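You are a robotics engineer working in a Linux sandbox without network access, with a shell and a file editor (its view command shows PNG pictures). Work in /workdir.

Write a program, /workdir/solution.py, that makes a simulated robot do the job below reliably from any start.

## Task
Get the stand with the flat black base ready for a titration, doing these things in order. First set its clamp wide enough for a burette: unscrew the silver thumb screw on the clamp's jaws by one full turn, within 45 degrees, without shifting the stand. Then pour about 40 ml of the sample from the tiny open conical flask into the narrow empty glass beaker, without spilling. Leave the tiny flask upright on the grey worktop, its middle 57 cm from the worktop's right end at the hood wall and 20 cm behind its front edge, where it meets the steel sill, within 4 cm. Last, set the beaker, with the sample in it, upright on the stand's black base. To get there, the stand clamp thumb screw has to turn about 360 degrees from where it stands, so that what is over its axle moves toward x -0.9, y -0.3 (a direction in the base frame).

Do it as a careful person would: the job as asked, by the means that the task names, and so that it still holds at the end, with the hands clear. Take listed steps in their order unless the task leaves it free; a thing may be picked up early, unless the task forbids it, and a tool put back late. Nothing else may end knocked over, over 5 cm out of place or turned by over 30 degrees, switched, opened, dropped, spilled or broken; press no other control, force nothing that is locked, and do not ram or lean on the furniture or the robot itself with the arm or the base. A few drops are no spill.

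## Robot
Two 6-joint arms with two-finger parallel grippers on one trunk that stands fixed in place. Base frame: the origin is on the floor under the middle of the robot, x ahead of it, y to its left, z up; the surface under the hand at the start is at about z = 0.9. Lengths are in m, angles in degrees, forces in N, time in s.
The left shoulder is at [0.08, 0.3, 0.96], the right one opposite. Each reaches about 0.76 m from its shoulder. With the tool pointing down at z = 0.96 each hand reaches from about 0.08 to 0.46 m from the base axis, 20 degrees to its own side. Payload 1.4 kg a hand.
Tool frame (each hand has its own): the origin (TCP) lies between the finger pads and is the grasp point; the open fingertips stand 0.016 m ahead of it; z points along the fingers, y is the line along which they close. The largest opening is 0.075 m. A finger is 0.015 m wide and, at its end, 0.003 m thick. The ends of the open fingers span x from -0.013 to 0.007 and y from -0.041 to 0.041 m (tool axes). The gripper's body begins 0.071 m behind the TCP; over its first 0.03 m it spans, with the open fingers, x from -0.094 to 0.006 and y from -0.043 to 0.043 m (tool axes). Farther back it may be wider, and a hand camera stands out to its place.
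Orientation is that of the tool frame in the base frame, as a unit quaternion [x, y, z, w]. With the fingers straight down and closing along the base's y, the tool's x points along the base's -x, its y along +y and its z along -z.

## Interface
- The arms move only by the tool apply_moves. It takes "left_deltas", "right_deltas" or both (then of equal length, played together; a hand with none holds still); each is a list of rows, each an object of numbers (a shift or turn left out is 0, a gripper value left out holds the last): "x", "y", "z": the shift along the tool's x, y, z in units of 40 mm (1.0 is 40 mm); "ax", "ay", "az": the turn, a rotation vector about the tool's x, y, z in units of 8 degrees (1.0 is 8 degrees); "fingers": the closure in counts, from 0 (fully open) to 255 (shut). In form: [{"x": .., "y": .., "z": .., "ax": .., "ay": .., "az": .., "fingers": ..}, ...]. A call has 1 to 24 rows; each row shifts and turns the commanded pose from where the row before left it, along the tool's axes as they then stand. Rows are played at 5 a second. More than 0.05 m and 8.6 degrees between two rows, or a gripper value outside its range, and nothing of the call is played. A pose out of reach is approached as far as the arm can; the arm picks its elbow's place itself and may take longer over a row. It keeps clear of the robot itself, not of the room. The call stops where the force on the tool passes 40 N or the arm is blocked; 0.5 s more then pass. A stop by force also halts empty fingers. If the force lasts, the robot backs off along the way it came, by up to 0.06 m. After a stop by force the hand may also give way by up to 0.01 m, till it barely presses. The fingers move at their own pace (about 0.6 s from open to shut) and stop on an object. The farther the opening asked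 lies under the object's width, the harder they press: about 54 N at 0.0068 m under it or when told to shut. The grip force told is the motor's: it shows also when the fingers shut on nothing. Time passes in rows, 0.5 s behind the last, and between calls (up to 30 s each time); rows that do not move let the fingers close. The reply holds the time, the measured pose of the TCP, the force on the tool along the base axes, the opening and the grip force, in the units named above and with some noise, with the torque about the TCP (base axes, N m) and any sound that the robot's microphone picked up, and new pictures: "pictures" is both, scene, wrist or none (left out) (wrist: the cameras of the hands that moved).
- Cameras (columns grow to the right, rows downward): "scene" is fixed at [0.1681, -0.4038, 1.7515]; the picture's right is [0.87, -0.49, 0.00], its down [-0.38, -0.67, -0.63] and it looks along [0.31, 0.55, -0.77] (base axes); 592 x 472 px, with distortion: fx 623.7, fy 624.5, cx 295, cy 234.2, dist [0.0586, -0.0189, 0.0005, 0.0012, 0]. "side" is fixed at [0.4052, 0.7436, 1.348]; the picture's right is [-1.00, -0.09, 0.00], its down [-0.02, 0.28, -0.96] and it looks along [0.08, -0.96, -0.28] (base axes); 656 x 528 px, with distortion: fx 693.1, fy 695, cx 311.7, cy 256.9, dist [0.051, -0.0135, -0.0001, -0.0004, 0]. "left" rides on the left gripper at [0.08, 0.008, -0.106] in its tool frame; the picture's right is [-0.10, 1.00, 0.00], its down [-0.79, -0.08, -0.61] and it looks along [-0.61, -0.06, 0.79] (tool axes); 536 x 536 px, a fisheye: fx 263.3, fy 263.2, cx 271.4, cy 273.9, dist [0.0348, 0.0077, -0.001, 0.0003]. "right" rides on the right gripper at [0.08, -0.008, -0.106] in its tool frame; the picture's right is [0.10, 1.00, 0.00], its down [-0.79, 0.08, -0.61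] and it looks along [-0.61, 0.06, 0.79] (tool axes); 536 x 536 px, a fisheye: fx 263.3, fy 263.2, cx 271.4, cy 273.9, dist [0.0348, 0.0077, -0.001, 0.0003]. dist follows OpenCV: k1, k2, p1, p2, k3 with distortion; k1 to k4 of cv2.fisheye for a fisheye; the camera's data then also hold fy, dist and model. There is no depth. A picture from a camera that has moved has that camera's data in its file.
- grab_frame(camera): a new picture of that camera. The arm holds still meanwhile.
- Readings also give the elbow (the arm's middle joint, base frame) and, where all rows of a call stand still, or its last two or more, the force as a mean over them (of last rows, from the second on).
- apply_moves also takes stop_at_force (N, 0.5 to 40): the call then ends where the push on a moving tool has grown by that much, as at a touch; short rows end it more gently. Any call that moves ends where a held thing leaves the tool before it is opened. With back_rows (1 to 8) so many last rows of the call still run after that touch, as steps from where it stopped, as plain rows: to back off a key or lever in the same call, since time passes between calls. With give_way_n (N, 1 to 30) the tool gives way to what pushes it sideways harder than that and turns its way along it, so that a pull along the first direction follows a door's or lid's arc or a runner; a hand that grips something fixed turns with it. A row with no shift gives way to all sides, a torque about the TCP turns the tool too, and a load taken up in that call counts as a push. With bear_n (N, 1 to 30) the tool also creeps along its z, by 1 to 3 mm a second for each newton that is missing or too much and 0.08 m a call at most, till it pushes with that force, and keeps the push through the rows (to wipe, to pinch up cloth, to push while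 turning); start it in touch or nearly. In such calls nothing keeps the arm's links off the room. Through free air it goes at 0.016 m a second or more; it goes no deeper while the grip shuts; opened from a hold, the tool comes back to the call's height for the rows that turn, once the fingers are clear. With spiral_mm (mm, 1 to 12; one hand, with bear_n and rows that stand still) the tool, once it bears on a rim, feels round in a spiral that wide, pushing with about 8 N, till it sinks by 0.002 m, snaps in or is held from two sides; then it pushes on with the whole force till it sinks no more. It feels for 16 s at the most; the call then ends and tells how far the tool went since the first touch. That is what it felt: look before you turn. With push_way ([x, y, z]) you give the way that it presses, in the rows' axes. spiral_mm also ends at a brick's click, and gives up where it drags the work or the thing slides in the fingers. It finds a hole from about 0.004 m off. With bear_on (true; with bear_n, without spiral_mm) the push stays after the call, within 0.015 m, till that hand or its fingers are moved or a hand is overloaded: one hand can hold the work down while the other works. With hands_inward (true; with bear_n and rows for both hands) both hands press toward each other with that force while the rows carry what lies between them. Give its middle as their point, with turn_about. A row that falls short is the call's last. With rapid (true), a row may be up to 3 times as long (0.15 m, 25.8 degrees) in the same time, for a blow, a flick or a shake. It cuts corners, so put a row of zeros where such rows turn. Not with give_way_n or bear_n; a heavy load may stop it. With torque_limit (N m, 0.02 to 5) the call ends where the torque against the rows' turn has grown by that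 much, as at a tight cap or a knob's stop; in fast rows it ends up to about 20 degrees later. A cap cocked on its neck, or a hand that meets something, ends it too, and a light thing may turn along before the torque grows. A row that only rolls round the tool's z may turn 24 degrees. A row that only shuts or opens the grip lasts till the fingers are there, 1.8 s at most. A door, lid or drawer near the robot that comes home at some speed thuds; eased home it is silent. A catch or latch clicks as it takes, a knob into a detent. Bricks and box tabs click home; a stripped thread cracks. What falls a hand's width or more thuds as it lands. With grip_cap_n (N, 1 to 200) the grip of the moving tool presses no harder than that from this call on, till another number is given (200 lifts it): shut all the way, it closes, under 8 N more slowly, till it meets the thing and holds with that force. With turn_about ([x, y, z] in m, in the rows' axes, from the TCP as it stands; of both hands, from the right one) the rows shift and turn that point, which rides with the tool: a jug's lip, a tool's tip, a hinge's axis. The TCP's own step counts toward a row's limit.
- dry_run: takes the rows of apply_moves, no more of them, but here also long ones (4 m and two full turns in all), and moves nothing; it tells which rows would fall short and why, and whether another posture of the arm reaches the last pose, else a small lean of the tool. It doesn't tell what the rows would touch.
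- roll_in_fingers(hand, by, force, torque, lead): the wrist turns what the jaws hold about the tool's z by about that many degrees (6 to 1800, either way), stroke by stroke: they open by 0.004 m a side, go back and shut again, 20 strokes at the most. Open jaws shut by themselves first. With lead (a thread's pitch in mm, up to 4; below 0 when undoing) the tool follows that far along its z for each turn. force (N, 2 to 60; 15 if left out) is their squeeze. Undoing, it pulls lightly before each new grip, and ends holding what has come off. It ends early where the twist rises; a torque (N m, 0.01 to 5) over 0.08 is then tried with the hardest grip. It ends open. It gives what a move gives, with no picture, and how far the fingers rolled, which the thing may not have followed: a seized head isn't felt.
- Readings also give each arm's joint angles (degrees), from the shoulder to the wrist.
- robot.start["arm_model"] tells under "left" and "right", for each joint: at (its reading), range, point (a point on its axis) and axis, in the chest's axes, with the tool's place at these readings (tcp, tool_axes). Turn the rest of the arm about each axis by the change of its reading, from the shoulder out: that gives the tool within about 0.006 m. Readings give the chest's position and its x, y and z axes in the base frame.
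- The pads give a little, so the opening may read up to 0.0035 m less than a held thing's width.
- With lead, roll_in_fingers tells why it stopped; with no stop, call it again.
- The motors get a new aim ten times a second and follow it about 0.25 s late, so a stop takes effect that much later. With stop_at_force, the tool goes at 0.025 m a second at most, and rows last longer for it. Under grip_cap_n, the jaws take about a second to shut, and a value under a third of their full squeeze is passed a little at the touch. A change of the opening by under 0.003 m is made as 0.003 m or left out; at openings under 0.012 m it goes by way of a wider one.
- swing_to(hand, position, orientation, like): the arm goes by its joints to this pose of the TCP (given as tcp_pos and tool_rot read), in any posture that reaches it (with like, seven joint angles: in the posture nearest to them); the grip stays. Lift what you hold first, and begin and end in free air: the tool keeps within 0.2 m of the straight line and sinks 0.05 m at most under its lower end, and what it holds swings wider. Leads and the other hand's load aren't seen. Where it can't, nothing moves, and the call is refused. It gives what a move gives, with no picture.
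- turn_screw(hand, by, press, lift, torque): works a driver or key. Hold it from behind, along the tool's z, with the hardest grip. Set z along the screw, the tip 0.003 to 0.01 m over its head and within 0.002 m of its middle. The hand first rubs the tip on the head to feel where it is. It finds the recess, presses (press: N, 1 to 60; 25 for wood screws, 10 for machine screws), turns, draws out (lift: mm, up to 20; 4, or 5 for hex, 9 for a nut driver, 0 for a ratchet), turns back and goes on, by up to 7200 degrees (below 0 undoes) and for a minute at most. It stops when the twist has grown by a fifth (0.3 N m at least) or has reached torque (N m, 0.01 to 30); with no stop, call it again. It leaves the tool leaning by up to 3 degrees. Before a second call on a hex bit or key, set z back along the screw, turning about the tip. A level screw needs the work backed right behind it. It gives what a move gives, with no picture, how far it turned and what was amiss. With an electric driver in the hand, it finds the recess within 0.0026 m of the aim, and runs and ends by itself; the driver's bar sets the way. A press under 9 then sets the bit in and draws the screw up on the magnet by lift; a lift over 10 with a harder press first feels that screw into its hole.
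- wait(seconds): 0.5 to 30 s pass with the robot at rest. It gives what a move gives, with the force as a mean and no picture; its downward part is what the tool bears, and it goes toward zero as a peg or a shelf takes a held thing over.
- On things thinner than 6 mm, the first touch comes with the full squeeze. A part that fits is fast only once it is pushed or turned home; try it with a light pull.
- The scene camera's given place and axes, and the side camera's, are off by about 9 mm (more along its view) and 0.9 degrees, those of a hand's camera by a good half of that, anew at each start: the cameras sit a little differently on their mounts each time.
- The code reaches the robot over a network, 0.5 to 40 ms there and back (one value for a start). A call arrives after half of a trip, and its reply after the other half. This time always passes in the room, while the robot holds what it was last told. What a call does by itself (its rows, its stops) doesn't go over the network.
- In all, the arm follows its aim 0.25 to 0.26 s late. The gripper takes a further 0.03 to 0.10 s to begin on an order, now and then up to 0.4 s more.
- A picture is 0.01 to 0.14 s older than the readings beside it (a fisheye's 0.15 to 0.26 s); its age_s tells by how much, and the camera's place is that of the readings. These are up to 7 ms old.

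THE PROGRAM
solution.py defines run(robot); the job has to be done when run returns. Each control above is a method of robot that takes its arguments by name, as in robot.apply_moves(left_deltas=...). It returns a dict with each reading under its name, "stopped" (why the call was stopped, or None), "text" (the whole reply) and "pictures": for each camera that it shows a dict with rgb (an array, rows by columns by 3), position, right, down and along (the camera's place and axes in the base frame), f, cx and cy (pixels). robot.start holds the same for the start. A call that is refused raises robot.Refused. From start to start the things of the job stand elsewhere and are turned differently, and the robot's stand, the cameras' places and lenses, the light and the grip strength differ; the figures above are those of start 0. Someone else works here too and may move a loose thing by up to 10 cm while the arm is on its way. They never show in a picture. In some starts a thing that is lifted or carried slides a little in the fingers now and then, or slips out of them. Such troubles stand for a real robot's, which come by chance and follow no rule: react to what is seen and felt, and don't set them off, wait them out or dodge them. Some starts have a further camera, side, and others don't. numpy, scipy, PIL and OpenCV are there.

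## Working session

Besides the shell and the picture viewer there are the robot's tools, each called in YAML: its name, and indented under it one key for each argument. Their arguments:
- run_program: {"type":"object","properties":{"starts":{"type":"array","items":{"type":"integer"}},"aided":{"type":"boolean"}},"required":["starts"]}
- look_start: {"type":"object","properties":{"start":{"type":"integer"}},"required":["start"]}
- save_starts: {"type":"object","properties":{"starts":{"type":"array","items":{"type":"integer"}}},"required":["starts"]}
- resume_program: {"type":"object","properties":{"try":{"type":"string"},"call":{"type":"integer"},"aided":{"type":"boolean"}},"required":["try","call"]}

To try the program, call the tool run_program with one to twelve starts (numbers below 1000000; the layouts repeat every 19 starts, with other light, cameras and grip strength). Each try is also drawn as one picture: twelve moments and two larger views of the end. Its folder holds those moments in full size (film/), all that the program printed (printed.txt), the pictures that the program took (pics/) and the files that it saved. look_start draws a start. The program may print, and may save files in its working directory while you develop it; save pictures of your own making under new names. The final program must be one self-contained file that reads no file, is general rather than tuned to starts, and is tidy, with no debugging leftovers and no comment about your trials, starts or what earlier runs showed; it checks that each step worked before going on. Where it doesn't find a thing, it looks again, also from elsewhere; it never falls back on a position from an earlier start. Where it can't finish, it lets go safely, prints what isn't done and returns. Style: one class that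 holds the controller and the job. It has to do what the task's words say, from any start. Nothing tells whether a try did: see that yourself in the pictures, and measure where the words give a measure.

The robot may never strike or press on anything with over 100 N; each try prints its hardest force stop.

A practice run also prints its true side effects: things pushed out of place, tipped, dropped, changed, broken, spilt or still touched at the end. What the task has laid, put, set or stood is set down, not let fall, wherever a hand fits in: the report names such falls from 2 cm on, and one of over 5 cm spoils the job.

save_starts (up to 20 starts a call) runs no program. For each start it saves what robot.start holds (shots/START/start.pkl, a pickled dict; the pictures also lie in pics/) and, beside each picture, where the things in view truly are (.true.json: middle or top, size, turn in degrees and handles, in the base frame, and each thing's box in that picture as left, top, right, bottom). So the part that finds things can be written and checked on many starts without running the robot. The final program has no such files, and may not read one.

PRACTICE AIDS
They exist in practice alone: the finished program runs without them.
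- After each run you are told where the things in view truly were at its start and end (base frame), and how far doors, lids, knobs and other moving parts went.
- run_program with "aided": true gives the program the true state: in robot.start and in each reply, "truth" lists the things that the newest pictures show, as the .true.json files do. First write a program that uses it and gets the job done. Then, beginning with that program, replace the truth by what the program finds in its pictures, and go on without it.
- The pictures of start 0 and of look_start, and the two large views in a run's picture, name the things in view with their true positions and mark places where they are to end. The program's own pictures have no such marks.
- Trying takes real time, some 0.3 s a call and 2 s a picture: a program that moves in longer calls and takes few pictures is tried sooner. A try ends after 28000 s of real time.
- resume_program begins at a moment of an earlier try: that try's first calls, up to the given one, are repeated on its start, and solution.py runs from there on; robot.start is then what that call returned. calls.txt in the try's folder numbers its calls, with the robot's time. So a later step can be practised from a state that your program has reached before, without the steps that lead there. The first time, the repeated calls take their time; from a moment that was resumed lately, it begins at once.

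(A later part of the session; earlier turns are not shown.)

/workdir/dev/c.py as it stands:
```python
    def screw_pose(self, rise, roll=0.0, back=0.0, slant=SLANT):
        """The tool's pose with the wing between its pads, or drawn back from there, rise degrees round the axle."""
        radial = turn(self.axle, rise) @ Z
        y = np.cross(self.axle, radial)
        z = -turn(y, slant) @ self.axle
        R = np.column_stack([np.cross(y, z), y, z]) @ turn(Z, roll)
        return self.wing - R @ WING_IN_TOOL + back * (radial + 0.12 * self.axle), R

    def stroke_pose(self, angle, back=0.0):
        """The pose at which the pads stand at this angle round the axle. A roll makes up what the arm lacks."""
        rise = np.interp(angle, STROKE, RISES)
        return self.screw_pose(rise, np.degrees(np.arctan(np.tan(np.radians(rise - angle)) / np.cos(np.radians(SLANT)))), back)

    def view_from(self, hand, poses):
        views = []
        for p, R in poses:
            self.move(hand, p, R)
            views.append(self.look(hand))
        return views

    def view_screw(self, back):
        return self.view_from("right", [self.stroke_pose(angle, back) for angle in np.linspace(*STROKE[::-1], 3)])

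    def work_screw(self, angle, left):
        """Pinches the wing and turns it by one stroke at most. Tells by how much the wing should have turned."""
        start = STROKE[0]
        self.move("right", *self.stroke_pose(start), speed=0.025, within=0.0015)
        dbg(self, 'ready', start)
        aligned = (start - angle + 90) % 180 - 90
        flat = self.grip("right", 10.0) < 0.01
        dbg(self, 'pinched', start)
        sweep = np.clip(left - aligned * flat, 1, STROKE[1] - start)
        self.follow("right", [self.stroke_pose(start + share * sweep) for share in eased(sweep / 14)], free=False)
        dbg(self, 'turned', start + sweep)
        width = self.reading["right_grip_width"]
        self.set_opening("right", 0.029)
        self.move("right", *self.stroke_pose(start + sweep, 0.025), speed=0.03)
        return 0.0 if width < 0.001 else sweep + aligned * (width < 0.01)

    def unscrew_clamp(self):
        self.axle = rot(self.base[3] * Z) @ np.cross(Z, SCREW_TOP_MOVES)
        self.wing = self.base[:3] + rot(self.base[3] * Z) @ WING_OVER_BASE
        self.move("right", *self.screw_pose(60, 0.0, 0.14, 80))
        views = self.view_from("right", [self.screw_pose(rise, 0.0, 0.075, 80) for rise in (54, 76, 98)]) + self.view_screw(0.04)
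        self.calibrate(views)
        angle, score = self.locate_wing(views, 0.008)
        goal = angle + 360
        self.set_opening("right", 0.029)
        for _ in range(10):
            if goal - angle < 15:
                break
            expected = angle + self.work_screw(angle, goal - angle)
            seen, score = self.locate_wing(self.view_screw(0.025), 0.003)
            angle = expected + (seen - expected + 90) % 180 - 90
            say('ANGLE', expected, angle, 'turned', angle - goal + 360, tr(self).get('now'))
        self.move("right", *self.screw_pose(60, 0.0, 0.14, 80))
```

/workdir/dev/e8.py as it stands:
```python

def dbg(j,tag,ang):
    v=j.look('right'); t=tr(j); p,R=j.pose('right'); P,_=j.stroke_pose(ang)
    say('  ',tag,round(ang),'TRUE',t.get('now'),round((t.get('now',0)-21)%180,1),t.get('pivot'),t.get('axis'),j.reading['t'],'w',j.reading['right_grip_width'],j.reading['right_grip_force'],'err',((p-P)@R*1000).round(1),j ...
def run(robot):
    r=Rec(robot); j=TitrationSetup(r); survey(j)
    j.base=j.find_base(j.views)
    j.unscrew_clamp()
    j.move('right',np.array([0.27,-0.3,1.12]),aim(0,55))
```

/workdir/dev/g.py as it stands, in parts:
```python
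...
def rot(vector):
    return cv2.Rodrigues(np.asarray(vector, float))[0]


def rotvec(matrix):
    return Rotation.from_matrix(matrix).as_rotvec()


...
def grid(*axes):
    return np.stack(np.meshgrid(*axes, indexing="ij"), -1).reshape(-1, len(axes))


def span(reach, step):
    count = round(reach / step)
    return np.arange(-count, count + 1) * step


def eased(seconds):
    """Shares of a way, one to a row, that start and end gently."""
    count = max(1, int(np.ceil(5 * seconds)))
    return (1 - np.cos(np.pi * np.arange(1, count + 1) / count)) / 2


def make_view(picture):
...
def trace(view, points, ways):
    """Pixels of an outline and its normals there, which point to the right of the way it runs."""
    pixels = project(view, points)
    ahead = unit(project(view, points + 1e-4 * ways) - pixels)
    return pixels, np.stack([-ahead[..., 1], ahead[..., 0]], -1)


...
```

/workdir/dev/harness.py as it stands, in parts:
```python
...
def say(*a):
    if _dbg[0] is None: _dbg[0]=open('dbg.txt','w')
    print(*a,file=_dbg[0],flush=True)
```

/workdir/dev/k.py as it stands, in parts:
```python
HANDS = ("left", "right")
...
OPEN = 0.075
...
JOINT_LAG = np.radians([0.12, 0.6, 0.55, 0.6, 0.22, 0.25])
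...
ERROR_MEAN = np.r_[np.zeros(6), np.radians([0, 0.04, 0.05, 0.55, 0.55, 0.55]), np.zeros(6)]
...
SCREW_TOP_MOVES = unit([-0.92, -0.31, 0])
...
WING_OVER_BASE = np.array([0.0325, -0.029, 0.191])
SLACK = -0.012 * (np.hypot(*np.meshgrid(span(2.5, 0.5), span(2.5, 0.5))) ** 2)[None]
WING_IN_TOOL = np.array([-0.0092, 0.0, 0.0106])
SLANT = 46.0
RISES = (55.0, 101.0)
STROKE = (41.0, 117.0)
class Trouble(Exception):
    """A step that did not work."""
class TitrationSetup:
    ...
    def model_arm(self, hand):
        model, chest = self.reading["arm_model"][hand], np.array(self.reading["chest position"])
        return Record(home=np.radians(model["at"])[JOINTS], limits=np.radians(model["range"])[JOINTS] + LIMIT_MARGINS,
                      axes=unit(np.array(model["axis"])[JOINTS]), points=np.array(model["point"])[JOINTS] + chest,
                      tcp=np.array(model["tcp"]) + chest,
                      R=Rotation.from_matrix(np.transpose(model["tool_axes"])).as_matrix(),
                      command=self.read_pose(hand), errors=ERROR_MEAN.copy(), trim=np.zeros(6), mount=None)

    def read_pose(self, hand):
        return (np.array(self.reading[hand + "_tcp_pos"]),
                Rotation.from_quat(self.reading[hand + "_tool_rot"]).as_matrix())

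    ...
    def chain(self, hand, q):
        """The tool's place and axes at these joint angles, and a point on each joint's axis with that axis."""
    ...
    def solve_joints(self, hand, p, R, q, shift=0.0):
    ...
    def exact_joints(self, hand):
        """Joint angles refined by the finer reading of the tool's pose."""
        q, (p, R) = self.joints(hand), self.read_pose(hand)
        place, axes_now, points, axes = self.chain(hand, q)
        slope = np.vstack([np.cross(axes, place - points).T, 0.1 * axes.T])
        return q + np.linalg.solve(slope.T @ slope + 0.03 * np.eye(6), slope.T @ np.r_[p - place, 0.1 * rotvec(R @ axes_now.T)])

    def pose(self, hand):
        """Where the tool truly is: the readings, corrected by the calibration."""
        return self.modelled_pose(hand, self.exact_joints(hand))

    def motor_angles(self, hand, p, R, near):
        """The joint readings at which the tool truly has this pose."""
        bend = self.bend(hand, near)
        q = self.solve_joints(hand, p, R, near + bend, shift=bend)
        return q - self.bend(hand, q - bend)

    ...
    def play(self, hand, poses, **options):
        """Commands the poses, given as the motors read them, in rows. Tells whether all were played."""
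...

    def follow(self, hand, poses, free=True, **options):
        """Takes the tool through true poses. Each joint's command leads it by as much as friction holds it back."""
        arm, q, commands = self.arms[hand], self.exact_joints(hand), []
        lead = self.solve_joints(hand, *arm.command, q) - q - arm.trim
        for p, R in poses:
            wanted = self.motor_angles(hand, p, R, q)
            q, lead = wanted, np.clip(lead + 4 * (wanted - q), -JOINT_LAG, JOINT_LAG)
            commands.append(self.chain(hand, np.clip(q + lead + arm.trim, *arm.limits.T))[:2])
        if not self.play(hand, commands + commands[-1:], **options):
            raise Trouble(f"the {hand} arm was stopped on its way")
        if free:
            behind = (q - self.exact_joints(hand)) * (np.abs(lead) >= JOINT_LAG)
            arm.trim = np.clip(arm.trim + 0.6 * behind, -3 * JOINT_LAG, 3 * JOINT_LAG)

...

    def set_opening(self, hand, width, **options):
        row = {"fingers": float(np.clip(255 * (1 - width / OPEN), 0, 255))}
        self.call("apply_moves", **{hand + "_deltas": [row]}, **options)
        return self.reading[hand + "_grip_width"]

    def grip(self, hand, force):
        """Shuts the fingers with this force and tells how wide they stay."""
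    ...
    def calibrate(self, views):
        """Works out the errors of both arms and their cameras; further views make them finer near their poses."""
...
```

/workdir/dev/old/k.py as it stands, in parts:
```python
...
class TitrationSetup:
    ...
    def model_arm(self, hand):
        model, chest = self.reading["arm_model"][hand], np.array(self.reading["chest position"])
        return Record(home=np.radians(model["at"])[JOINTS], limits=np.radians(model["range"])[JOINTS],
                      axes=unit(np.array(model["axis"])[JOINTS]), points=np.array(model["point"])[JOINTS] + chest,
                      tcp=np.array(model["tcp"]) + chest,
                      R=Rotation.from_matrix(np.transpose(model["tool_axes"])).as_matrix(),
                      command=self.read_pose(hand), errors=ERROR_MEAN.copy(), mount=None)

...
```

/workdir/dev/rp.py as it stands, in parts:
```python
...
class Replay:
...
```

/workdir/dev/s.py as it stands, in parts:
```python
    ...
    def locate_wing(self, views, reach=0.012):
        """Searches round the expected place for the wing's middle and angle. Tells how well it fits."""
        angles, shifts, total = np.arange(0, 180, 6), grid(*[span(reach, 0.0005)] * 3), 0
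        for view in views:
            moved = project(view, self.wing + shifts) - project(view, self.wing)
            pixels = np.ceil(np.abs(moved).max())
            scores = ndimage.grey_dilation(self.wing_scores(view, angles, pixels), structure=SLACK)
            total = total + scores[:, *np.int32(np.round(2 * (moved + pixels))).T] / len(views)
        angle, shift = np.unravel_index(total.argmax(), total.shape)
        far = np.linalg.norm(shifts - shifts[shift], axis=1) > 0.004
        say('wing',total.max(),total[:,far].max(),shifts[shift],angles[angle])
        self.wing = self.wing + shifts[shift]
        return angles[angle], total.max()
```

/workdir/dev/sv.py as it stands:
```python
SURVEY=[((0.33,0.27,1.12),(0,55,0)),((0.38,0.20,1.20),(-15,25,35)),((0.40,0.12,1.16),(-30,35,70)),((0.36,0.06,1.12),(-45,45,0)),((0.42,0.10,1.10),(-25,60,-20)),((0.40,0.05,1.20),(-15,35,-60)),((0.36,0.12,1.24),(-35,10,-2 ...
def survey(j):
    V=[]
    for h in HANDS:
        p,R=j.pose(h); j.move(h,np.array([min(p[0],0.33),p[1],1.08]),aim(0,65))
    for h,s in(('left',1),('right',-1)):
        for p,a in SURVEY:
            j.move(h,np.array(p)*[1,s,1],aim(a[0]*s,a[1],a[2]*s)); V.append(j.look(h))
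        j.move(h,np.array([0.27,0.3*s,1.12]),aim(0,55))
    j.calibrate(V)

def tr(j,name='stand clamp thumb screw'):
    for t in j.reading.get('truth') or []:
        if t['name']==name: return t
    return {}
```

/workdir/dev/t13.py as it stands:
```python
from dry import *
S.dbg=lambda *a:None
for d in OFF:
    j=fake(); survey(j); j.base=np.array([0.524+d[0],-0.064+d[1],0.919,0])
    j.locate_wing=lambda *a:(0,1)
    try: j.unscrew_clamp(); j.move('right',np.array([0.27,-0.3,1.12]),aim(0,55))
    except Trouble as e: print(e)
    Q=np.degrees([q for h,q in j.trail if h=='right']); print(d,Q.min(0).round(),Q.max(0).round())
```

```bash
cd /workdir/dev; export OMP_NUM_THREADS=1; cat > t17.py <<'E'
from ld import *
for run in ('008_start6',):
    r=rp.Replay(run); j=TitrationSetup(r); M={}
    for h in HANDS:
        v=make_view(r.start['pictures'][h]); p,R=j.read_pose(h); M[h]=(R.T@(v.p-p),R.T@v.R)
    for k,(n,kw,rep) in enumerate(r.L[:100]):
        j.reading.update(rep)
        if n=='grab_frame':
            h=kw['camera']; v=make_view(rep['pictures'][h]); R=v.R@M[h][1].T; p=v.p-R@M[h][0]; q=j.exact_joints(h)
            if k<8: print(list(rep), {a:b for a,b in rep['pictures'][h].items() if a!='rgb'})
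            print(k+1,h,((p-j.read_pose(h)[0])*1000).round(1),np.degrees(j.solve_joints(h,p,R,q)-q).round(2))
for k in (57,58,59): print(r.L[k][2]['text'][:600])
E
python3 t17.py
```

```text
['stopped', 'text', 'taken', 'truth', 'pictures'] {'position': array([0.2081, 0.2762, 1.161 ]), 'right': array([0.0783, 0.9954, 0.0547]), 'down': array([ 0.2783, -0.0746,  0.9576]), 'along': array([ 0.9573, -0.0598, -0.2828]), 'f': 263.3, 'cx': 271.4, 'cy': 273.9, 'fy': 263.2, 'dist': array([ 0.0348,  0.0077, -0.001 ,  0.0003]), 'model': 'fisheye', 'age_s': 0.231}
4 left [-0.1 -0.2 -0.2] [-0.04 -0.05  0.05 -0.03 -0.14 -0.  ]
['stopped', 'text', 'taken', 'truth', 'pictures'] {'position': array([0.2759, 0.2834, 1.1929]), 'right': array([0.4513, 0.6628, 0.5974]), 'down': array([-0.4447, -0.4133,  0.7946]), 'along': array([ 0.7736, -0.6243,  0.1082]), 'f': 263.3, 'cx': 271.4, 'cy': 273.9, 'fy': 263.2, 'dist': array([ 0.0348,  0.0077, -0.001 ,  0.0003]), 'model': 'fisheye', 'age_s': 0.212}
6 left [-0.  -0.3  0.2] [-0.02  0.06 -0.13  0.08 -0.1   0.02]
['stopped', 'text', 'taken', 'truth', 'pictures'] {'position': array([0.3544, 0.2346, 1.2077]), 'right': array([ 0.5974, -0.056 ,  0.8   ]), 'down': array([-0.7229, -0.4694,  0.507 ]), 'along': array([ 0.3471, -0.8812, -0.3209]), 'f': 263.3, 'cx': 271.4, 'cy': 273.9, 'fy': 263.2, 'dist': array([ 0.0348,  0.0077, -0.001 ,  0.0003]), 'model': 'fisheye', 'age_s': 0.226}
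8 left [-0.1 -0.   0. ] [-0.04  0.05 -0.12  0.13 -0.12 -0.01]
10 left [-0.4 -0.2 -0.1] [ 0.01 -0.    0.02  0.   -0.11 -0.01]
12 left [-0.1 -0.2  0.1] [-0.   -0.03  0.03 -0.06 -0.06  0.01]
14 left [-0.3 -0.3 -0.2] [ 0.02 -0.06  0.16 -0.15 -0.06  0.04]
16 left [-0.  -0.2 -0. ] [-0.08  0.01  0.06 -0.11 -0.21  0.07]
18 left [ 0.1 -0.2  0. ] [-0.03  0.05 -0.04  0.02 -0.13 -0.01]
21 right [-0.1  0.  -0. ] [-0.   -0.04  0.04 -0.03  0.01  0.04]
23 right [-0.7  0.4  0.2] [ 0.19 -0.06 -0.01  0.05  0.17  0.02]
25 right [-0.4 -0.2 -0.3] [ 0.05 -0.12  0.18 -0.06  0.09  0.01]
27 right [-0.3  0.5  0.2] [ 0.09  0.02 -0.07  0.05  0.04  0.02]
29 right [0.1 0.3 0.4] [ 0.03  0.11 -0.24  0.11  0.01 -0.02]
31 right [ 0.2 -0.5  0.5] [-0.08  0.03 -0.16  0.1  -0.04 -0.07]
33 right [-0.4  0.2  0.7] [ 0.09  0.02 -0.17  0.13  0.11 -0.01]
35 right [-0.2  0.3  0.2] [ 0.08  0.01 -0.07  0.02  0.06  0.12]
39 right [-0.5  0.  -0.1] [ 0.03 -0.13  0.18 -0.06  0.03  0.03]
41 right [-0.5  0.4 -0.7] [ 0.05 -0.05  0.17 -0.09  0.02 -0.02]
43 right [-0.4 -0.1 -0.4] [ 0.01  0.02  0.09 -0.11  0.03  0.01]
45 right [-0.2  0.1 -0.6] [ 0.02  0.09  0.05 -0.14  0.02 -0.09]
47 right [-0.4 -0.  -0.6] [-0.01 -0.07  0.22 -0.17 -0.   -0.01]
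49 right [-1.2  0.1 -0.3] [ 0.   -0.41  0.74 -0.39 -0.06  0.01]
55 right [-0.9 -0.   0.1] [ 0.01 -0.34  0.56 -0.29  0.02  0.09]
58 right [-0.9  0.2 -0. ] [ 0.02 -0.29  0.52 -0.28 -0.03  0.06]
61 right [-0.3  0.1 -0.4] [ 0.01  0.    0.1  -0.08 -0.02 -0.08]
65 right [-0.6  0.  -0.4] [-0.    0.    0.12 -0.15 -0.06 -0.03]
67 right [-0.5 -0.3 -0.3] [-0.04 -0.1   0.24 -0.2  -0.03 -0.04]
69 right [-0.9  0.3  0.1] [ 0.03 -0.33  0.54 -0.31 -0.01  0.11]
72 right [-1.  -0.1  0.1] [-0.   -0.4   0.7  -0.38 -0.03  0.01]
75 right [-0.9  0.3 -0. ] [ 0.03 -0.35  0.62 -0.35 -0.02  0.08]
78 right [-0.2 -0.3 -0.6] [-0.03  0.04  0.1  -0.15 -0.02 -0.01]
82 right [-0.5  0.  -0.7] [-0.01  0.01  0.14 -0.13 -0.03 -0.09]
84 right [-0.3 -0.2 -0.5] [-0.   -0.09  0.23 -0.14  0.06  0.03]
86 right [-0.9 -0.1 -0.2] [-0.02 -0.36  0.67 -0.37 -0.06  0.03]
89 right [-1.   0.2 -0.1] [ 0.02 -0.42  0.75 -0.4  -0.    0.08]
92 right [-1.   0.2  0.1] [ 0.01 -0.33  0.55 -0.27 -0.05  0.07]
95 right [-0.2 -0.1 -0.8] [-0.03  0.06  0.1  -0.15 -0.07 -0.  ]
99 right [ 0.1  0.  -0.8] [-0.01  0.11  0.   -0.09 -0.04 -0.05]
taken
t: 111.2
left_tcp_pos: [0.2691, 0.3012, 1.1218]
left_tool_rot: [-0.001, 0.951, 0.001, 0.308]
left_contact_force: [0.3, 0.6, 1.1]
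left_ft_torque: [-0.01, -0.04, 0.02]
left_grip_width: 0.0749
left_grip_force: 0.0
left_joint angles: [-0.3, -27.2, 0.0, 95.2, 76.1, 90.0, -0.1]
left_elbow: [-0.041, 0.299, 1.1951]
right_tcp_pos: [0.6098, -0.1636, 1.1174]
right_tool_rot: [-0.66, 0.009, -0.349, 0.665]
right_contact_force: [-2.4, -0.5, 0.7]
right_ft_torque: [0.01, -0.03, 0.06]
right_grip_width: 0.0
right_grip_force: 10.0
right_joint angles: [1.6, 29.9, 0.0, 105.3, -59.9, 30.8, -104.3]
right_elbow: [0.21
t: 112.8
left_tcp_pos: [0.2691, 0.3012, 1.1218]
left_tool_rot: [-0.001, 0.951, 0.001, 0.308]
left_contact_force: [0.0, -0.7, 0.2]
left_ft_torque: [0.01, -0.06, -0.02]
left_grip_width: 0.0749
left_grip_force: 0.1
left_joint angles: [-0.3, -27.2, 0.0, 95.2, 76.1, 90.0, -0.1]
left_elbow: [-0.041, 0.299, 1.1951]
right_tcp_pos: [0.6094, -0.1638, 1.1166]
right_tool_rot: [-0.651, -0.01, -0.37, 0.663]
right_contact_force: [-1.1, -1.1, 1.3]
right_ft_torque: [-0.01, 0.01, 0.04]
right_grip_width: 0.0
right_grip_force: 10.0
right_joint angles: [1.6, 31.5, 0.0, 105.3, -64.1, 31.0, -105.1]
right_elbow: [0.2
```

```bash
cd /workdir/dev; export OMP_NUM_THREADS=1; python3 - <<'E'
s=open('k.py').read()
a=s.index('    def follow'); b=s.index('    def set_opening')
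s=s[:a]+'''    def follow(self, hand, poses, **options):
        """Takes the tool through true poses. Each joint's command leads it by as much as friction holds it back."""
        arm, q, commands = self.arms[hand], self.exact_joints(hand), []
        lead = self.solve_joints(hand, *arm.command, q) - q
        for p, R in poses:
            wanted = self.motor_angles(hand, p, R, q)
            q, lead = wanted, np.clip(lead + 4 * (wanted - q), -JOINT_LAG, JOINT_LAG)
            commands.append(self.chain(hand, np.clip(q + lead, *arm.limits.T))[:2])
        return self.play(hand, commands + commands[-1:], **options)

    def move(self, hand, p, R=None, speed=0.12, spin=24.0, within=None):
        """Takes the tool straight to a true pose, starting and ending gently, and corrects it to within a distance."""
        p0, R0 = self.pose(hand)
        R = R0 if R is None else R
        twist = rotvec(R0.T @ R)
        shares = eased(max(np.linalg.norm(p - p0) / speed, np.degrees(np.linalg.norm(twist)) / spin))
        if not self.follow(hand, [(p0 + share * (p - p0), R0 @ rot(share * twist)) for share in shares]):
            raise Trouble(f"the {hand} arm was stopped on its way")
        for _ in range(8 if within else 0):
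            miss, (told, axes) = p - self.pose(hand)[0], self.arms[hand].command
            say('      miss', (miss * 1000).round(1))
            if not within < np.linalg.norm(miss) < 0.015 or np.linalg.norm(told - self.read_pose(hand)[0]) > 0.015:
                break
            self.play(hand, [(told + 0.8 * miss, axes)] * 2)

'''+s[b:]
s=s.replace(' trim=np.zeros(6),','').replace('[-0.0092, 0.0, 0.0106]','[-0.0093, 0.0, 0.0076]')
open('k.py','w').write(s)
s=open('s.py').read()
s=s.replace('''grid(*[span(reach, 0.0005)] * 3), 0
''','''grid(*[span(reach, 0.0005)] * 3)
        total = -0.03 * (shifts ** 2).sum(1) / reach ** 2
''').replace('angles, shifts, total = np.arange(0, 180, 6)','angles, shifts = np.arange(0, 180, 5)')
open('s.py','w').write(s)
s=open('c.py').read()
a=s.index('    def work_screw')
s=s[:a]+'''    def work_screw(self, angle, left):
        """Pinches the wing, by its faces or by its ends, and turns it one stroke. Tells how far it should have gone."""
        ahead = (angle - STROKE[0]) % 180
        start = STROKE[0] + (ahead if ahead < 62 else ahead - 90 if 90 < ahead < 140 else 0)
        self.move("right", *self.stroke_pose(start, 0.025))
        self.move("right", *self.stroke_pose(start), speed=0.025, within=0.0012)
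        dbg(self, 'ready', start)
        snap = (start - angle + 90) % 180 - 90
        width, end = self.grip("right", 10.0), start
        dbg(self, 'pinched', start)
        if width > 0.001:
            angles = start + np.clip(left - snap * (width < 0.01), 1, STROKE[1] - start) * eased(6)
            self.follow("right", [self.stroke_pose(each) for each in angles])
            end = max(angles, key=lambda each: np.trace(self.stroke_pose(each)[1].T @ self.pose("right")[1]))
            width = self.reading["right_grip_width"]
        dbg(self, 'turned', end)
        self.set_opening("right", 0.029)
        self.move("right", *self.stroke_pose(end, 0.025), speed=0.03)
        return end - start + snap * (0.001 < width < 0.01)

    def survey_screw(self):
        self.move("right", *self.screw_pose(60, 0.0, 0.14, 80))
        self.set_opening("right", OPEN)
        views = self.view_from("right", [self.screw_pose(rise, 0.0, 0.075, 80) for rise in (54, 76, 98)]) + self.view_screw(0.04)
        self.calibrate(views)
        self.set_opening("right", 0.029)
        return self.locate_wing(views, 0.008)

    def unscrew_clamp(self):
        self.axle = rot(self.base[3] * Z) @ np.cross(Z, SCREW_TOP_MOVES)
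        self.wing = self.base[:3] + rot(self.base[3] * Z) @ WING_OVER_BASE
        angle, score = self.survey_screw()
        goal = angle + 360
        for _ in range(12):
            if goal - angle < 15:
                break
            gone = self.work_screw(angle, goal - angle)
            seen, score = self.locate_wing(self.view_screw(0.025), 0.003)
            off = (seen - angle - gone + 90) % 180 - 90
            if gone == 0 or score < 0.4 or abs(off) > 25:
                seen, score = self.survey_screw()
                off = (seen - angle - gone + 90) % 180 - 90
            angle += gone + off
            say('ANGLE', gone, off, 'turned', angle - goal + 360, tr(self).get('now'))
        self.move("right", *self.screw_pose(60, 0.0, 0.14, 80))
'''
open('c.py','w').write(s)
s=open('e8.py').read().replace(",np.degrees(j.arms['right'].trim).round(1)","")
open('e8.py','w').write(s)
E
./build.sh g.py k.py s.py c.py harness.py sv.py e8.py; python3 t13.py
```

```text
(0, 0) [  -0.  -27.   56.  -72.   36. -110.] [ 38.  24. 143.  77. 109.  74.]
(0, -0.05) [  -0.  -27.   56.  -75.   28. -107.] [ 38.  23. 147.  77. 109.  74.]
(0, -0.1) [  -8.  -27.   56.  -82.   20. -107.] [ 38.  24. 149.  77. 109.  74.]
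(0.05, -0.05) [  -0.  -27.   47.  -71.   28. -107.] [ 38.  34. 136.  77. 109.  74.]
(0.05, 0) [  -0.  -27.   50.  -68.   35. -110.] [ 38.  33. 133.  77. 109.  74.]
(0.05, 0.05) [  -0.  -27.   48.  -66.   41. -112.] [ 38.  35. 128.  77. 109.  74.]
```

run_program:
  starts: [4,6]
  aided: true

```text
start 4: the program ran to its end; ended at 396 s after 274 calls; force stops 0; side effects: none; picture: runs/009_start4/film.png
truly, at the start (base frame, m): stand clamp thumb screw middle [0.557, -0.192, 1.11], turned to 0.0 degrees (shut 0.0, open 720.0); tiny conical flask middle [0.481, 0.051, 0.953], turned -65.0 degrees; narrow beaker middle [0.474, -0.044, 0.941], turned -76.0 degrees; hood worktop middle [0.725, 0.805, 0.885], turned -90.0 degrees; retort stand base top [0.517, -0.187, 0.919], turned -90.0 degrees; heat knob middle [0.429, 0.235, 0.966], turned to 0.0 degrees (shut 0.0, open 270.0); pump plug middle [0.291, -0.605, 0.985], turned -117.0 degrees; cold water valve middle [0.28, -0.601, 1.135], turned to 180.0 degrees (shut 0.0, open 180.0); stir knob middle [0.429, 0.14, 0.966], turned to 90.0 degrees (shut 0.0, open 270.0); air valve middle [0.28, -0.601, 1.209], turned to -0.0 degrees (shut 0.0, open 180.0); pliers handle middle [0.457, -0.468, 0.907], turned to -0.0 degrees (shut 0.0, open 24.0); spare hose middle [0.427, -0.36, 0.892]; hotplate stirrer middle [0.513, 0.188, 1.15], turned -90.0 degrees; pliers middle [0.471, -0.441, 0.907], turned 173.0 degrees; large flask middle [0.548, 0.19, 1.101], turned -104.0 degrees; nitrogen valve middle [0.28, -0.601, 1.279], turned to -0.0 degrees (shut 0.0, open 180.0)
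truly, at the end (base frame, m): stand clamp thumb screw middle [0.558, -0.192, 1.11], turned to 106.6 degrees (shut 0.0, open 720.0); tiny conical flask middle [0.481, 0.051, 0.953], turned -65.0 degrees; narrow beaker middle [0.474, -0.044, 0.941], turned -76.0 degrees; hood worktop middle [0.725, 0.805, 0.885], turned -90.0 degrees; retort stand base top [0.518, -0.188, 0.919], turned -90.0 degrees; heat knob middle [0.429, 0.235, 0.966], turned to 0.0 degrees (shut 0.0, open 270.0); stir knob middle [0.429, 0.14, 0.966], turned to 90.0 degrees (shut 0.0, open 270.0); stand clamp jaw middle [0.528, -0.175, 1.109], turned to 0.1 degrees (shut 0.0, open 55.0); spare hose middle [0.427, -0.36, 0.892]; cold water valve middle [0.28, -0.601, 1.135], turned to 180.0 degrees (shut 0.0, open 180.0); large flask middle [0.548, 0.19, 1.101], turned -104.0 degrees; thermometer middle [0.548, 0.186, 1.166], turned -135.0 degrees; air valve middle [0.28, -0.601, 1.209], turned to -0.0 degrees (shut 0.0, open 180.0); pliers middle [0.471, -0.441, 0.907], turned 173.0 degrees; hotplate stirrer middle [0.513, 0.188, 1.15], turned -90.0 degrees; pliers handle middle [0.457, -0.468, 0.907], turned to -0.0 degrees (shut 0.0, open 24.0)
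truly, parts that move: stand clamp thumb screw turns from 0 (shut) to 720 (open) degrees: 0 at the start, 0 to 134 on the way, 106.6 at the end; heat knob turns from 0 (shut) to 270 (open) degrees: 0 at the start, 0 to 0 on the way, 0 at the end; cold water valve turns from 0 (shut) to 180 (open) degrees: 180 at the start, 180 to 180 on the way, 180 at the end; stir knob turns from 0 (shut) to 270 (open) degrees: 90 at the start, 90 to 90 on the way, 90 at the end; air valve turns from 0 (shut) to 180 (open) degrees: -0 at the start, -0 to -0 on the way, -0 at the end; pliers handle turns from 0 (shut) to 24 (open) degrees: -0 at the start, -0 to -0 on the way, -0 at the end; nitrogen valve turns from 0 (shut) to 180 (open) degrees: -0 at the start, -0 to -0 on the way, -0 at the end; hotplate power switch turns from -11 (shut) to 11 (open) degrees: 11 at the start, 11 to 11 on the way, 11 at the end

start 6: the program ran to its end; ended at 444 s after 311 calls; force stops 0; side effects: none; picture: runs/009_start6/film.png
truly, at the start (base frame, m): tiny conical flask middle [0.578, 0.11, 0.953], turned -3.0 degrees; narrow beaker middle [0.491, 0.031, 0.941], turned -20.0 degrees; hood worktop middle [0.775, 0.855, 0.885], turned -90.0 degrees; retort stand base top [0.567, -0.137, 0.919], turned -90.0 degrees; spare hose middle [0.477, -0.312, 0.892]; heat knob middle [0.479, 0.285, 0.966], turned to 0.0 degrees (shut 0.0, open 270.0); stir knob middle [0.479, 0.19, 0.966], turned to 90.0 degrees (shut 0.0, open 270.0); pliers middle [0.521, -0.391, 0.907], turned 173.0 degrees; pliers handle middle [0.507, -0.418, 0.907], turned to -0.0 degrees (shut 0.0, open 24.0); hotplate stirrer middle [0.563, 0.238, 1.15], turned -90.0 degrees; hotplate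 power switch middle [0.549, 0.158, 0.929], turned to 11.0 degrees (shut -11.0, open 11.0); white wipe middle [0.542, -0.486, 0.901], its own corners [[0.486, -0.459, 0.901], [0.489, -0.459, 0.902], [0.598, -0.462, 0.902], [0.595, -0.462, 0.901]], 55% lying open; filter flask middle [0.63, -0.371, 0.975], turned -90.0 degrees; retort stand middle [0.579, -0.115, 1.21], turned -90.0 degrees; large flask middle [0.598, 0.24, 1.101], turned -104.0 degrees; cold water valve middle [0.33, -0.551, 1.135], turned to 180.0 degrees (shut 0.0, open 180.0)
truly, at the end (base frame, m): stand clamp thumb screw middle [0.608, -0.142, 1.11], turned to 133.7 degrees (shut 0.0, open 720.0); tiny conical flask middle [0.578, 0.11, 0.953], turned -3.0 degrees; narrow beaker middle [0.491, 0.031, 0.941], turned -20.0 degrees; hood worktop middle [0.775, 0.855, 0.885], turned -90.0 degrees; retort stand base top [0.569, -0.138, 0.919], turned -89.0 degrees; cold water valve middle [0.33, -0.551, 1.135], turned to 180.0 degrees (shut 0.0, open 180.0); heat knob middle [0.479, 0.285, 0.966], turned to 0.0 degrees (shut 0.0, open 270.0); air valve middle [0.33, -0.551, 1.209], turned to -0.0 degrees (shut 0.0, open 180.0); stir knob middle [0.479, 0.19, 0.966], turned to 90.0 degrees (shut 0.0, open 270.0); nitrogen valve middle [0.33, -0.551, 1.279], turned to -0.0 degrees (shut 0.0, open 180.0); pump plug middle [0.341, -0.555, 0.985], turned -117.0 degrees; spare hose middle [0.477, -0.312, 0.892]; pliers middle [0.521, -0.391, 0.907], turned 173.0 degrees; large flask middle [0.598, 0.24, 1.101], turned -104.0 degrees; pliers handle middle [0.507, -0.418, 0.907], turned to -0.0 degrees (shut 0.0, open 24.0); thermometer middle [0.598, 0.236, 1.166], turned -135.0 degrees
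truly, parts that move: heat knob turns from 0 (shut) to 270 (open) degrees: 0 at the start, 0 to 0 on the way, 0 at the end; stir knob turns from 0 (shut) to 270 (open) degrees: 90 at the start, 90 to 90 on the way, 90 at the end; pliers handle turns from 0 (shut) to 24 (open) degrees: -0 at the start, -0 to -0 on the way, -0 at the end; hotplate power switch turns from -11 (shut) to 11 (open) degrees: 11 at the start, 11 to 11 on the way, 11 at the end; cold water valve turns from 0 (shut) to 180 (open) degrees: 180 at the start, 180 to 180 on the way, 180 at the end; air valve turns from 0 (shut) to 180 (open) degrees: -0 at the start, -0 to -0 on the way, -0 at the end; nitrogen valve turns from 0 (shut) to 180 (open) degrees: -0 at the start, -0 to -0 on the way, -0 at the end; stand clamp jaw turns from 0 (shut) to 55 (open) degrees: 0.1 at the start, 0.1 to 0.1 on the way, 0.1 at the end
```

```bash
cd /workdir/runs; for s in 4 6; do echo == $s; grep -v miss 009_start$s/dbg.txt | cut -c1-150 | head -40; done; grep miss 009_start6/dbg.txt | tr -d '\n' | tr -s ' ' | cut -c1-900
```

```text
== 4
base 1.1852113 [ 0.5251 -0.1739  0.9126 -0.022 ] 0.9079113527208049
wing 0.6203986245393753 0.5920510956645012 [-0.0015 -0.0005  0.0015] 160
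   ready 70 TRUE 0.0 159.0 [0.553, -0.18, 1.11] [0.32, -0.95, 0.0] 97.8 w 0.0287 0.1 err [ 0.   0.5 -0.1] [-3.4, 0.8, -0.6]
   pinched 70 TRUE 0.0 159.0 [0.553, -0.18, 1.11] [0.32, -0.95, 0.0] 100.3 w 0.0192 12.7 err [ 1.1 -0.8  0.3] [-3.0, 0.1, -0.1]
   turned 116 TRUE 45.2 24.2 [0.553, -0.18, 1.11] [0.32, -0.95, 0.0] 107.6 w 0.0199 12.8 err [ 3.   0.3 -1.2] [-1.5, -0.1, 2.2]
wing 0.6679712651173274 0.5156178681055705 [0.001 0.    0.   ] 25
ANGLE 46.48646861724444 -1.4864686172444408 turned 45.0 45.2
   ready 41 TRUE 45.2 24.2 [0.553, -0.18, 1.11] [0.32, -0.95, 0.0] 127.4 w 0.029 0.1 err [-2.9 -2.5 -1.8] [0.6, -0.1, -0.4]
   pinched 41 TRUE 61.1 40.1 [0.553, -0.18, 1.11] [0.32, -0.95, 0.0] 131.2 w 0.0049 11.5 err [-0.8 -0.3 -0.6] [3.5, -0.9, 0.6]
   turned 117 TRUE 133.6 112.6 [0.553, -0.18, 1.11] [0.32, -0.95, 0.0] 138.5 w 0.0053 12.3 err [ 1.3  0.1 -0.1] [-2.2, 0.3, 2.8]
wing 0.7144193114837011 0.5782656653722127 [-0.0005  0.0005  0.0015] 115
ANGLE 91.79183202399439 -1.7918320239944023 turned 135.0 133.6
   ready 41 TRUE 133.6 112.6 [0.553, -0.18, 1.11] [0.32, -0.95, 0.0] 153.4 w 0.029 0.0 err [ 0.3 -0.3  0.3] [0.0, 0.3, -1.9]
   pinched 41 TRUE 133.4 112.4 [0.553, -0.18, 1.11] [0.32, -0.95, 0.0] 156.3 w 0.0206 10.3 err [-0.8  0.2 -1. ] [2.9, -1.9, 1.1]
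   turned 79 TRUE 99.2 78.2 [0.553, -0.18, 1.11] [0.32, -0.95, 0.0] 160.4 w 0.0032 10.6 err [2.3 0.9 0.1] [-1.0, 0.3, 0.1]
wing 0.6240450942516327 0.5926722047726314 [ 0.001 -0.001 -0.001] 80
ANGLE -36.000000000000014 1.0 turned 100.0 99.3
   ready 80 TRUE 99.3 78.3 [0.553, -0.18, 1.11] [0.32, -0.95, 0.0] 177.8 w 0.029 0.1 err [0.2 0.7 0.9] [1.1, -1.6, 2.2]
   pinched 80 TRUE 100.6 79.6 [0.553, -0.18, 1.11] [0.32, -0.95, 0.0] 181.6 w 0.0032 11.2 err [0.3 0.1 1. ] [-1.3, -0.4, -0.2]
   turned 116 TRUE 133.2 112.2 [0.553, -0.18, 1.11] [0.32, -0.95, 0.0] 188.9 w 0.0049 12.5 err [ 2.2  0.1 -0.7] [0.6, 0.3, 2.9]
wing 0.7196122219165166 0.6916122259696325 [-0.0005  0.001   0.    ] 115
ANGLE 36.09454555146034 -1.0945455514603282 turned 135.0 133.3
   ready 41 TRUE 133.3 112.3 [0.553, -0.18, 1.11] [0.32, -0.95, 0.0] 208.4 w 0.029 0.0 err [-2.9 -0.7 -2.2] [-3.3, 0.5, -2.3]
   pinched 41 TRUE 133.1 112.1 [0.553, -0.18, 1.11] [0.32, -0.95, 0.0] 211.4 w 0.0206 10.1 err [-3.  -0.1 -2.2] [-4.0, 0.8, 0.1]
   turned 83 TRUE 102.8 81.8 [0.553, -0.18, 1.11] [0.32, -0.95, 0.0] 215.7 w 0.0032 10.2 err [ 1.7  0.2 -1.1] [0.4, 1.0, 0.3]
wing 0.6257564111550649 0.5661022382974625 [ 0.0005  0.     -0.0005] 85
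ANGLE -32.027918395829175 2.0279183958291753 turned 105.0 102.8
   ready 85 TRUE 102.8 81.8 [0.553, -0.18, 1.11] [0.32, -0.95, 0.0] 232.0 w 0.0294 0.0 err [ 0.4 -0.3  0.2] [-3.4, 0.0, -0.4]
   pinched 85 TRUE 104.6 83.6 [0.553, -0.18, 1.11] [0.32, -0.95, 0.0] 236.1 w 0.0035 11.2 err [ 1.1 -0.6  1. ] [-1.7, 0.4, 0.3]
   turned 117 TRUE 134.0 113.0 [0.553, -0.18, 1.11] [0.32, -0.95, 0.0] 243.4 w 0.0053 11.5 err [ 2.9  0.1 -0.3] [0.5, 0.6, 3.1]
wing 0.6806721647580465 0.5097890849908193 [-0.0005  0.      0.001 ] 115
ANGLE 31.912350325892376 -1.912350325892362 turned 135.0 134.0
   ready 41 TRUE 134.0 113.0 [0.553, -0.18, 1.11] [0.32, -0.95, 0.0] 255.6 w 0.029 0.0 err [-0.4 -0.9 -0.4] [-4.1, 0.6, -3.2]
   pinched 41 TRUE 133.8 112.8 [0.553, -0.18, 1.11] [0.32, -0.95, 0.0] 258.5 w 0.0206 10.5 err [0.2 0.1 0.2] [-2.9, 0.2, 0.6]
   turned 87 TRUE 105.7 84.7 [0.553, -0.18, 1.11] [0.32, -0.95, 0.0] 262.9 w 0.0035 11.1 err [ 1.   0.6 -1.1] [0.1, -0.5, 0.8]
wing 0.6580501472949982 0.594705187479655 [ 0.0005  0.0005 -0.0005] 85
ANGLE -28.09935574892515 -1.9006442510748514 turned 105.0 105.7
   ready 85 TRUE 105.7 84.7 [0.553, -0.18, 1.11] [0.32, -0.95, 0.0] 278.1 w 0.0294 0.1 err [ 0.2 -0.6 -0.1] [-3.5, -0.1, 0.2]
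   pinched 85 TRUE 104.3 83.3 [0.553, -0.181, 1.11] [0.32, -0.95, 0.0] 281.9 w 0.0035 10.7 err [1.7 0.  0.7] [-1.8, -0.2, 0.1]
   turned 117 TRUE 133.7 112.7 [0.553, -0.181, 1.11] [0.32, -0.95, 0.0] 289.1 w 0.0053 12.0 err [ 2.5  0.6 -0.4] [-0.8, 1.4, 1.8]
== 6
base 1.2135589 [ 0.5729 -0.1136  0.909  -0.0014] 0.894337152741366
wing 0.6641646635532379 0.624574123620987 [-0.001  -0.0005  0.0005] 160
   ready 70 TRUE 0.0 159.0 [0.603, -0.13, 1.11] [0.32, -0.95, 0.0] 103.1 w 0.0289 0.0 err [-0.4 -0.1 -0.5] [-4.2, -0.9, -0.8]
   pinched 70 TRUE 0.0 159.0 [0.603, -0.13, 1.11] [0.32, -0.95, 0.0] 105.8 w 0.0191 13.4 err [ 0.7 -1.   0.4] [-3.3, -0.8, -0.4]
   turned 116 TRUE 44.9 23.9 [0.603, -0.13, 1.11] [0.32, -0.95, 0.0] 113.2 w 0.0203 12.8 err [ 2.8 -0.5 -0.7] [-4.9, -0.9, 0.9]
wing 0.7025427488485972 0.4873117266098658 [0.    0.    0.001] 30
ANGLE 46.48646861724444 3.513531382755559 turned 50.0 47.0
   ready 41 TRUE 47.0 26.0 [0.603, -0.13, 1.11] [0.32, -0.95, 0.0] 130.0 w 0.0293 0.1 err [-0.8 -0.1 -0.1] [-0.2, 0.3, -2.6]
   pinched 41 TRUE 60.4 39.4 [0.603, -0.13, 1.11] [0.32, -0.95, 0.0] 133.2 w 0.0062 10.1 err [-4.7 -0.1 -3.4] [-0.5, 0.0, 0.2]
   turned 116 TRUE 135.8 114.8 [0.603, -0.13, 1.11] [0.32, -0.95, 0.0] 141.7 w 0.0051 12.2 err [-1.7  0.2 -2.6] [-5.9, -1.9, 1.1]
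wing 0.6907470673322678 0.5797252734502156 [0. 0. 0.] 115
ANGLE 86.16960882788462 -1.1696088278846162 turned 135.0 135.8
   ready 41 TRUE 135.9 114.9 [0.603, -0.13, 1.11] [0.32, -0.95, 0.0] 160.3 w 0.0293 0.1 err [0.1 1.  0.5] [7.1, -1.1, 3.4]
   pinched 41 TRUE 135.7 114.7 [0.603, -0.13, 1.11] [0.32, -0.95, 0.0] 162.8 w 0.0207 10.0 err [-0.9 -0.7 -0.4] [6.1, -0.9, 3.2]
   turned 79 TRUE 97.2 76.2 [0.603, -0.13, 1.11] [0.32, -0.95, 0.0] 166.8 w 0.0027 19.9 err [ 2.2  0.2 -0.4] [-0.3, -0.3, -0.3]
wing 0.671977347334226 0.5988060239950816 [ 0.0015  0.0005 -0.0005] 80
ANGLE -36.000000000000014 1.0 turned 100.0 97.2
   ready 80 TRUE 97.2 76.2 [0.603, -0.13, 1.11] [0.32, -0.95, 0.0] 190.1 w 0.0289 0.0 err [-0.1  0.9  0.5] [-0.8, -1.1, -0.2]
   pinched 80 TRUE 100.2 79.2 [0.603, -0.13, 1.11] [0.32, -0.95, 0.0] 194.0 w 0.0031 13.0 err [ 0.6 -0.1  0. ] [1.4, -0.6, 0.3]
   turned 117 TRUE 133.8 112.8 [0.603, -0.13, 1.11] [0.32, -0.95, 0.0] 201.9 w 0.0051 13.4 err [ 2.1 -0.2 -0.8] [-1.4, 0.5, 2.0]
wing 0.7156921130418777 0.6283928801616033 [-0.001   0.0005  0.0005] 115
ANGLE 36.5957306135754 -1.5957306135753981 turned 135.0 133.8
   ready 41 TRUE 133.8 112.8 [0.603, -0.13, 1.11] [0.32, -0.95, 0.0] 217.5 w 0.0293 0.1 err [ 0.1 -0.1  0.6] [-4.2, 0.5, -3.3]
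   pinched 41 TRUE 133.6 112.6 [0.603, -0.13, 1.11] [0.32, -0.95, 0.0] 220.5 w 0.0207 12.5 err [ 0.4 -0.3  0.4] [-4.6, -0.2, 0.0]
   turned 71 TRUE 89.1 68.1 [0.604, -0.13, 1.11] [0.33, -0.95, 0.0] 224.0 w 0.0031 14.9 err [ 2.9  0.1 -0.6] [-1.0, 0.2, -0.5]
wing 0.6550003729263941 0.5288693114121755 [ 0.      0.     -0.0005] 70
ANGLE -43.90064425107485 -1.0993557489251486 turned 90.0 89.1
   ready 70 TRUE 89.1 68.1 [0.604, -0.13, 1.11] [0.33, -0.95, 0.0] 247.5 w 0.0293 0.1 err [0.5 2.3 0.7] [-1.4, -0.9, -1.9]
   pinched 70 TRUE 90.5 69.5 [0.604, -0.13, 1.11] [0.33, -0.95, 0.0] 251.3 w 0.0031 13.1 err [ 1.  -0.8 -0.4] [1.4, -1.4, 1.0]
   turned 116 TRUE 133.5 112.5 [0.604, -0.13, 1.11] [0.33, -0.95, 0.0] 258.6 w 0.0051 13.2 err [ 2.6  0.3 -1. ] [-1.7, 0.4, 0.9]
wing 0.7083617134888966 0.595462533434232 [ 0.     -0.0005  0.0005] 115
ANGLE 46.48646861724444 -1.4864686172444408 turned 135.0 133.5
   ready 41 TRUE 133.2 112.2 [0.604, -0.13, 1.11] [0.33, -0.95, 0.0] 274.9 w 0.0293 0.1 err [-0.5 -0.4 -0. ] [0.1, -1.1, -2.1]
   pinched 41 TRUE 133.2 112.2 [0.604, -0.13, 1.11] [0.33, -0.95, 0.0] 277.4 w 0.0207 9.5 err [-0.3 -0.9  0.2] [1.9, 0.2, 0.1]
   turned 57 TRUE 78.3 57.3 [0.604, -0.13, 1.11] [0.33, -0.95, 0.0] 280.7 w 0.0039 12.8 err [ 2.9 -0.7 -0.6] [-1.0, 0.0, -0.3]
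wing 0.6459056389331818 0.5747909071048101 [ 0.001  -0.0005 -0.0005] 60
ANGLE -58.33583958711398 3.3358395871139805 turned 80.0 78.3
   ready 60 TRUE 78.3 57.3 [0.604, -0.13, 1.11] [0.33, -0.95, 0.0] 304.2 w 0.0289 0.0 err [0.2 1.1 0.8] [-2.9, 0.7, -1.4]
   pinched 60 TRUE 80.5 59.5 [0.604, -0.13, 1.11] [0.33, -0.95, 0.0] 307.9 w 0.0039 13.4 err [-0.3 -0.3 -0.2] [-2.0, -1.1, -0.5]
   turned 116 TRUE 133.7 112.7 [0.604, -0.13, 1.11] [0.33, -0.95, 0.0] 316.4 w 0.0051 12.4 err [ 1.1  0.  -0.7] [-3.8, -0.1, 0.7]
 miss [ 0.5 0.2 -0.3] miss [-2.7 1.1 2.4] miss [-2.1 -0.5 2.9] miss [-1.9 -0.4 3.6] miss [-0.4 -0.2 2.2] miss [ 0.4 -0.3 -0.6] miss [-0.9 1. -1.5] miss [-1.6 0.2 -2.5] miss [-2.9 -0.1 8.6] miss [-2.2 0. 8.8] miss [ 0.1 -1. -4.2] miss [ 0.5 -1.2 -0.5] miss [ 0.6 -0.4 0.9] miss [ 0.1 1.8 -2.5] miss [ 0. -0.7 -2.1] miss [-0.5 -0.4 -1.1] miss [-0.7 -0.1 -1.6] miss [-0.8 0.4 -1.2] miss [-0.2 0.3 1.3] miss [-0.1 -0. 1.4] miss [-0.1 -0.2 1.4] miss [ 0.3 1.7 -2.9] miss [-1.3 -0.5 -3.3] miss [-1.7 -0.6 8. ] miss [-0.4 -0.4 0.2] miss [ 0.2 1.4 -1.7] miss [-1. 0.1 -2.4] miss [-1.3 -0. -3.5] miss [-0.4 -0.3 1.7] miss [-0.4 -0.3 1.7] miss [-0.4 -0.2 1.6] miss [-0.3 -0.3 1.6] miss [-0.1 -0.1 2.1] miss [-0.5 1.2 -1.9] miss [-2.2 -0.1 -3.4] miss [-2.5 0.1 8.3] miss [-2.2 -0.1 8. ] miss [-0. -0.2 -0.6] miss [ 0.5 0.2 -2. ] miss [-0.1 0.2 -3.2] miss [-1. 0.2 -4.4] miss [-1. -0.4 0.7] miss [-0.7 -0.2 2.1] 
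```

```bash
cd /workdir/dev; export OMP_NUM_THREADS=1; python3 - <<'E'
s=open('k.py').read()
a=s.index('    def move('); b=s.index('    def set_opening')
s=s[:a]+'''    def move(self, hand, p, R=None, speed=0.12, spin=24.0):
        """Takes the tool straight to a true pose, starting and ending gently."""
        p0, R0 = self.pose(hand)
        R = R0 if R is None else R
        twist = rotvec(R0.T @ R)
        shares = eased(max(np.linalg.norm(p - p0) / speed, np.degrees(np.linalg.norm(twist)) / spin))
        if not self.follow(hand, [(p0 + share * (p - p0), R0 @ rot(share * twist)) for share in shares]):
            raise Trouble(f"the {hand} arm was stopped on its way")

    def approach(self, hand, before, p, R, within):
        """Comes to a pose from a place before it. Friction makes small corrections jerky, so a miss means a new run."""
        arm = self.arms[hand]
        for _ in range(3):
            self.move(hand, before + arm.allowance, R)
            self.move(hand, p + arm.allowance, R, speed=0.035)
            miss = p - self.pose(hand)[0]
            say('      miss', (miss * 1000).round(1), (arm.allowance * 1000).round(1))
            arm.allowance = np.clip(arm.allowance + 0.6 * miss, -0.005, 0.005)
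            if np.linalg.norm(miss) < within:
                break

'''+s[b:]
s=s.replace('errors=ERROR_MEAN.copy(), mount=None','errors=ERROR_MEAN.copy(), allowance=np.zeros(3), mount=None')
open('k.py','w').write(s)
s=open('c.py').read()
a=s.index('    def stroke_pose'); b=s.index('    def view_from')
s=s[:a]+'''    def stroke_pose(self, angle, back=0.0, further=0.0):
        """The pose at which the pads stand at this angle round the axle; a roll makes up what the arm lacks.

        further turns that pose on about the axle, with no change of the roll."""
        rise = np.interp(angle, STROKE, RISES)
        roll = np.degrees(np.arctan(np.tan(np.radians(rise - angle)) / np.cos(np.radians(SLANT))))
        return self.screw_pose(rise + further, roll, back, SLANT - further / 5)

'''+s[b:]
a=s.index('    def work_screw'); b=s.index('    def survey_screw')
s=s[:a]+'''    def work_screw(self, angle, left):
        """Pinches the wing, by its faces or by its ends, and turns it one stroke. Tells how far it should have gone."""
        ahead = (angle - STROKE[0]) % 180
        start = STROKE[0] + (ahead if ahead < 62 else ahead - 90 if 90 < ahead < 140 else 0)
        self.approach("right", self.stroke_pose(start, 0.025)[0], *self.stroke_pose(start), within=0.003)
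        dbg(self, 'ready', start)
        snap = (start - angle + 90) % 180 - 90
        width, gone = self.grip("right", 20.0), 0.0
        dbg(self, 'pinched', start)
        if width > 0.001:
            askew = 62 <= ahead < 82  # ends that are held askew slip off under a roll
            sweep = np.clip(left - snap * (width < 0.01), 1, 93 - ahead if askew else STROKE[1] - start)
            sweeps = sweep * eased(1.5 + sweep / 20)
            poses = [self.stroke_pose(start, further=each) if askew else self.stroke_pose(start + each) for each in sweeps]
            offset = (self.pose("right")[0] - poses[0][0]) @ poses[0][1]
            self.follow("right", [(p + R @ offset, R) for p, R in poses])
            gone = sweeps[np.argmax([np.trace(R.T @ self.pose("right")[1]) for _, R in poses])]
            width = self.reading["right_grip_width"]
        dbg(self, 'turned', start + gone)
        self.set_opening("right", 0.029)
        self.move("right", self.pose("right")[0] + self.stroke_pose(start + gone, 0.025)[0] - self.stroke_pose(start + gone)[0], speed=0.035)
        return gone + snap * (0.001 < width < 0.01)

'''+s[b:]
s=s.replace('range(12)','range(14)')
open('c.py','w').write(s)
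E
./build.sh g.py k.py s.py c.py harness.py sv.py e8.py; python3 t13.py
```

```text
(0, 0) [  -0.  -27.   56.  -72.   36. -110.] [ 38.  24. 143.  77. 109.  74.]
(0, -0.05) [  -0.  -27.   56.  -75.   28. -107.] [ 38.  24. 147.  77. 109.  74.]
(0, -0.1) [  -8.  -27.   56.  -82.   20. -107.] [ 38.  24. 149.  77. 109.  74.]
(0.05, -0.05) [  -0.  -27.   47.  -71.   28. -107.] [ 38.  34. 136.  77. 109.  74.]
(0.05, 0) [  -0.  -27.   50.  -68.   35. -110.] [ 38.  33. 133.  77. 109.  74.]
(0.05, 0.05) [  -0.  -27.   48.  -66.   41. -112.] [ 38.  35. 128.  77. 109.  74.]
```

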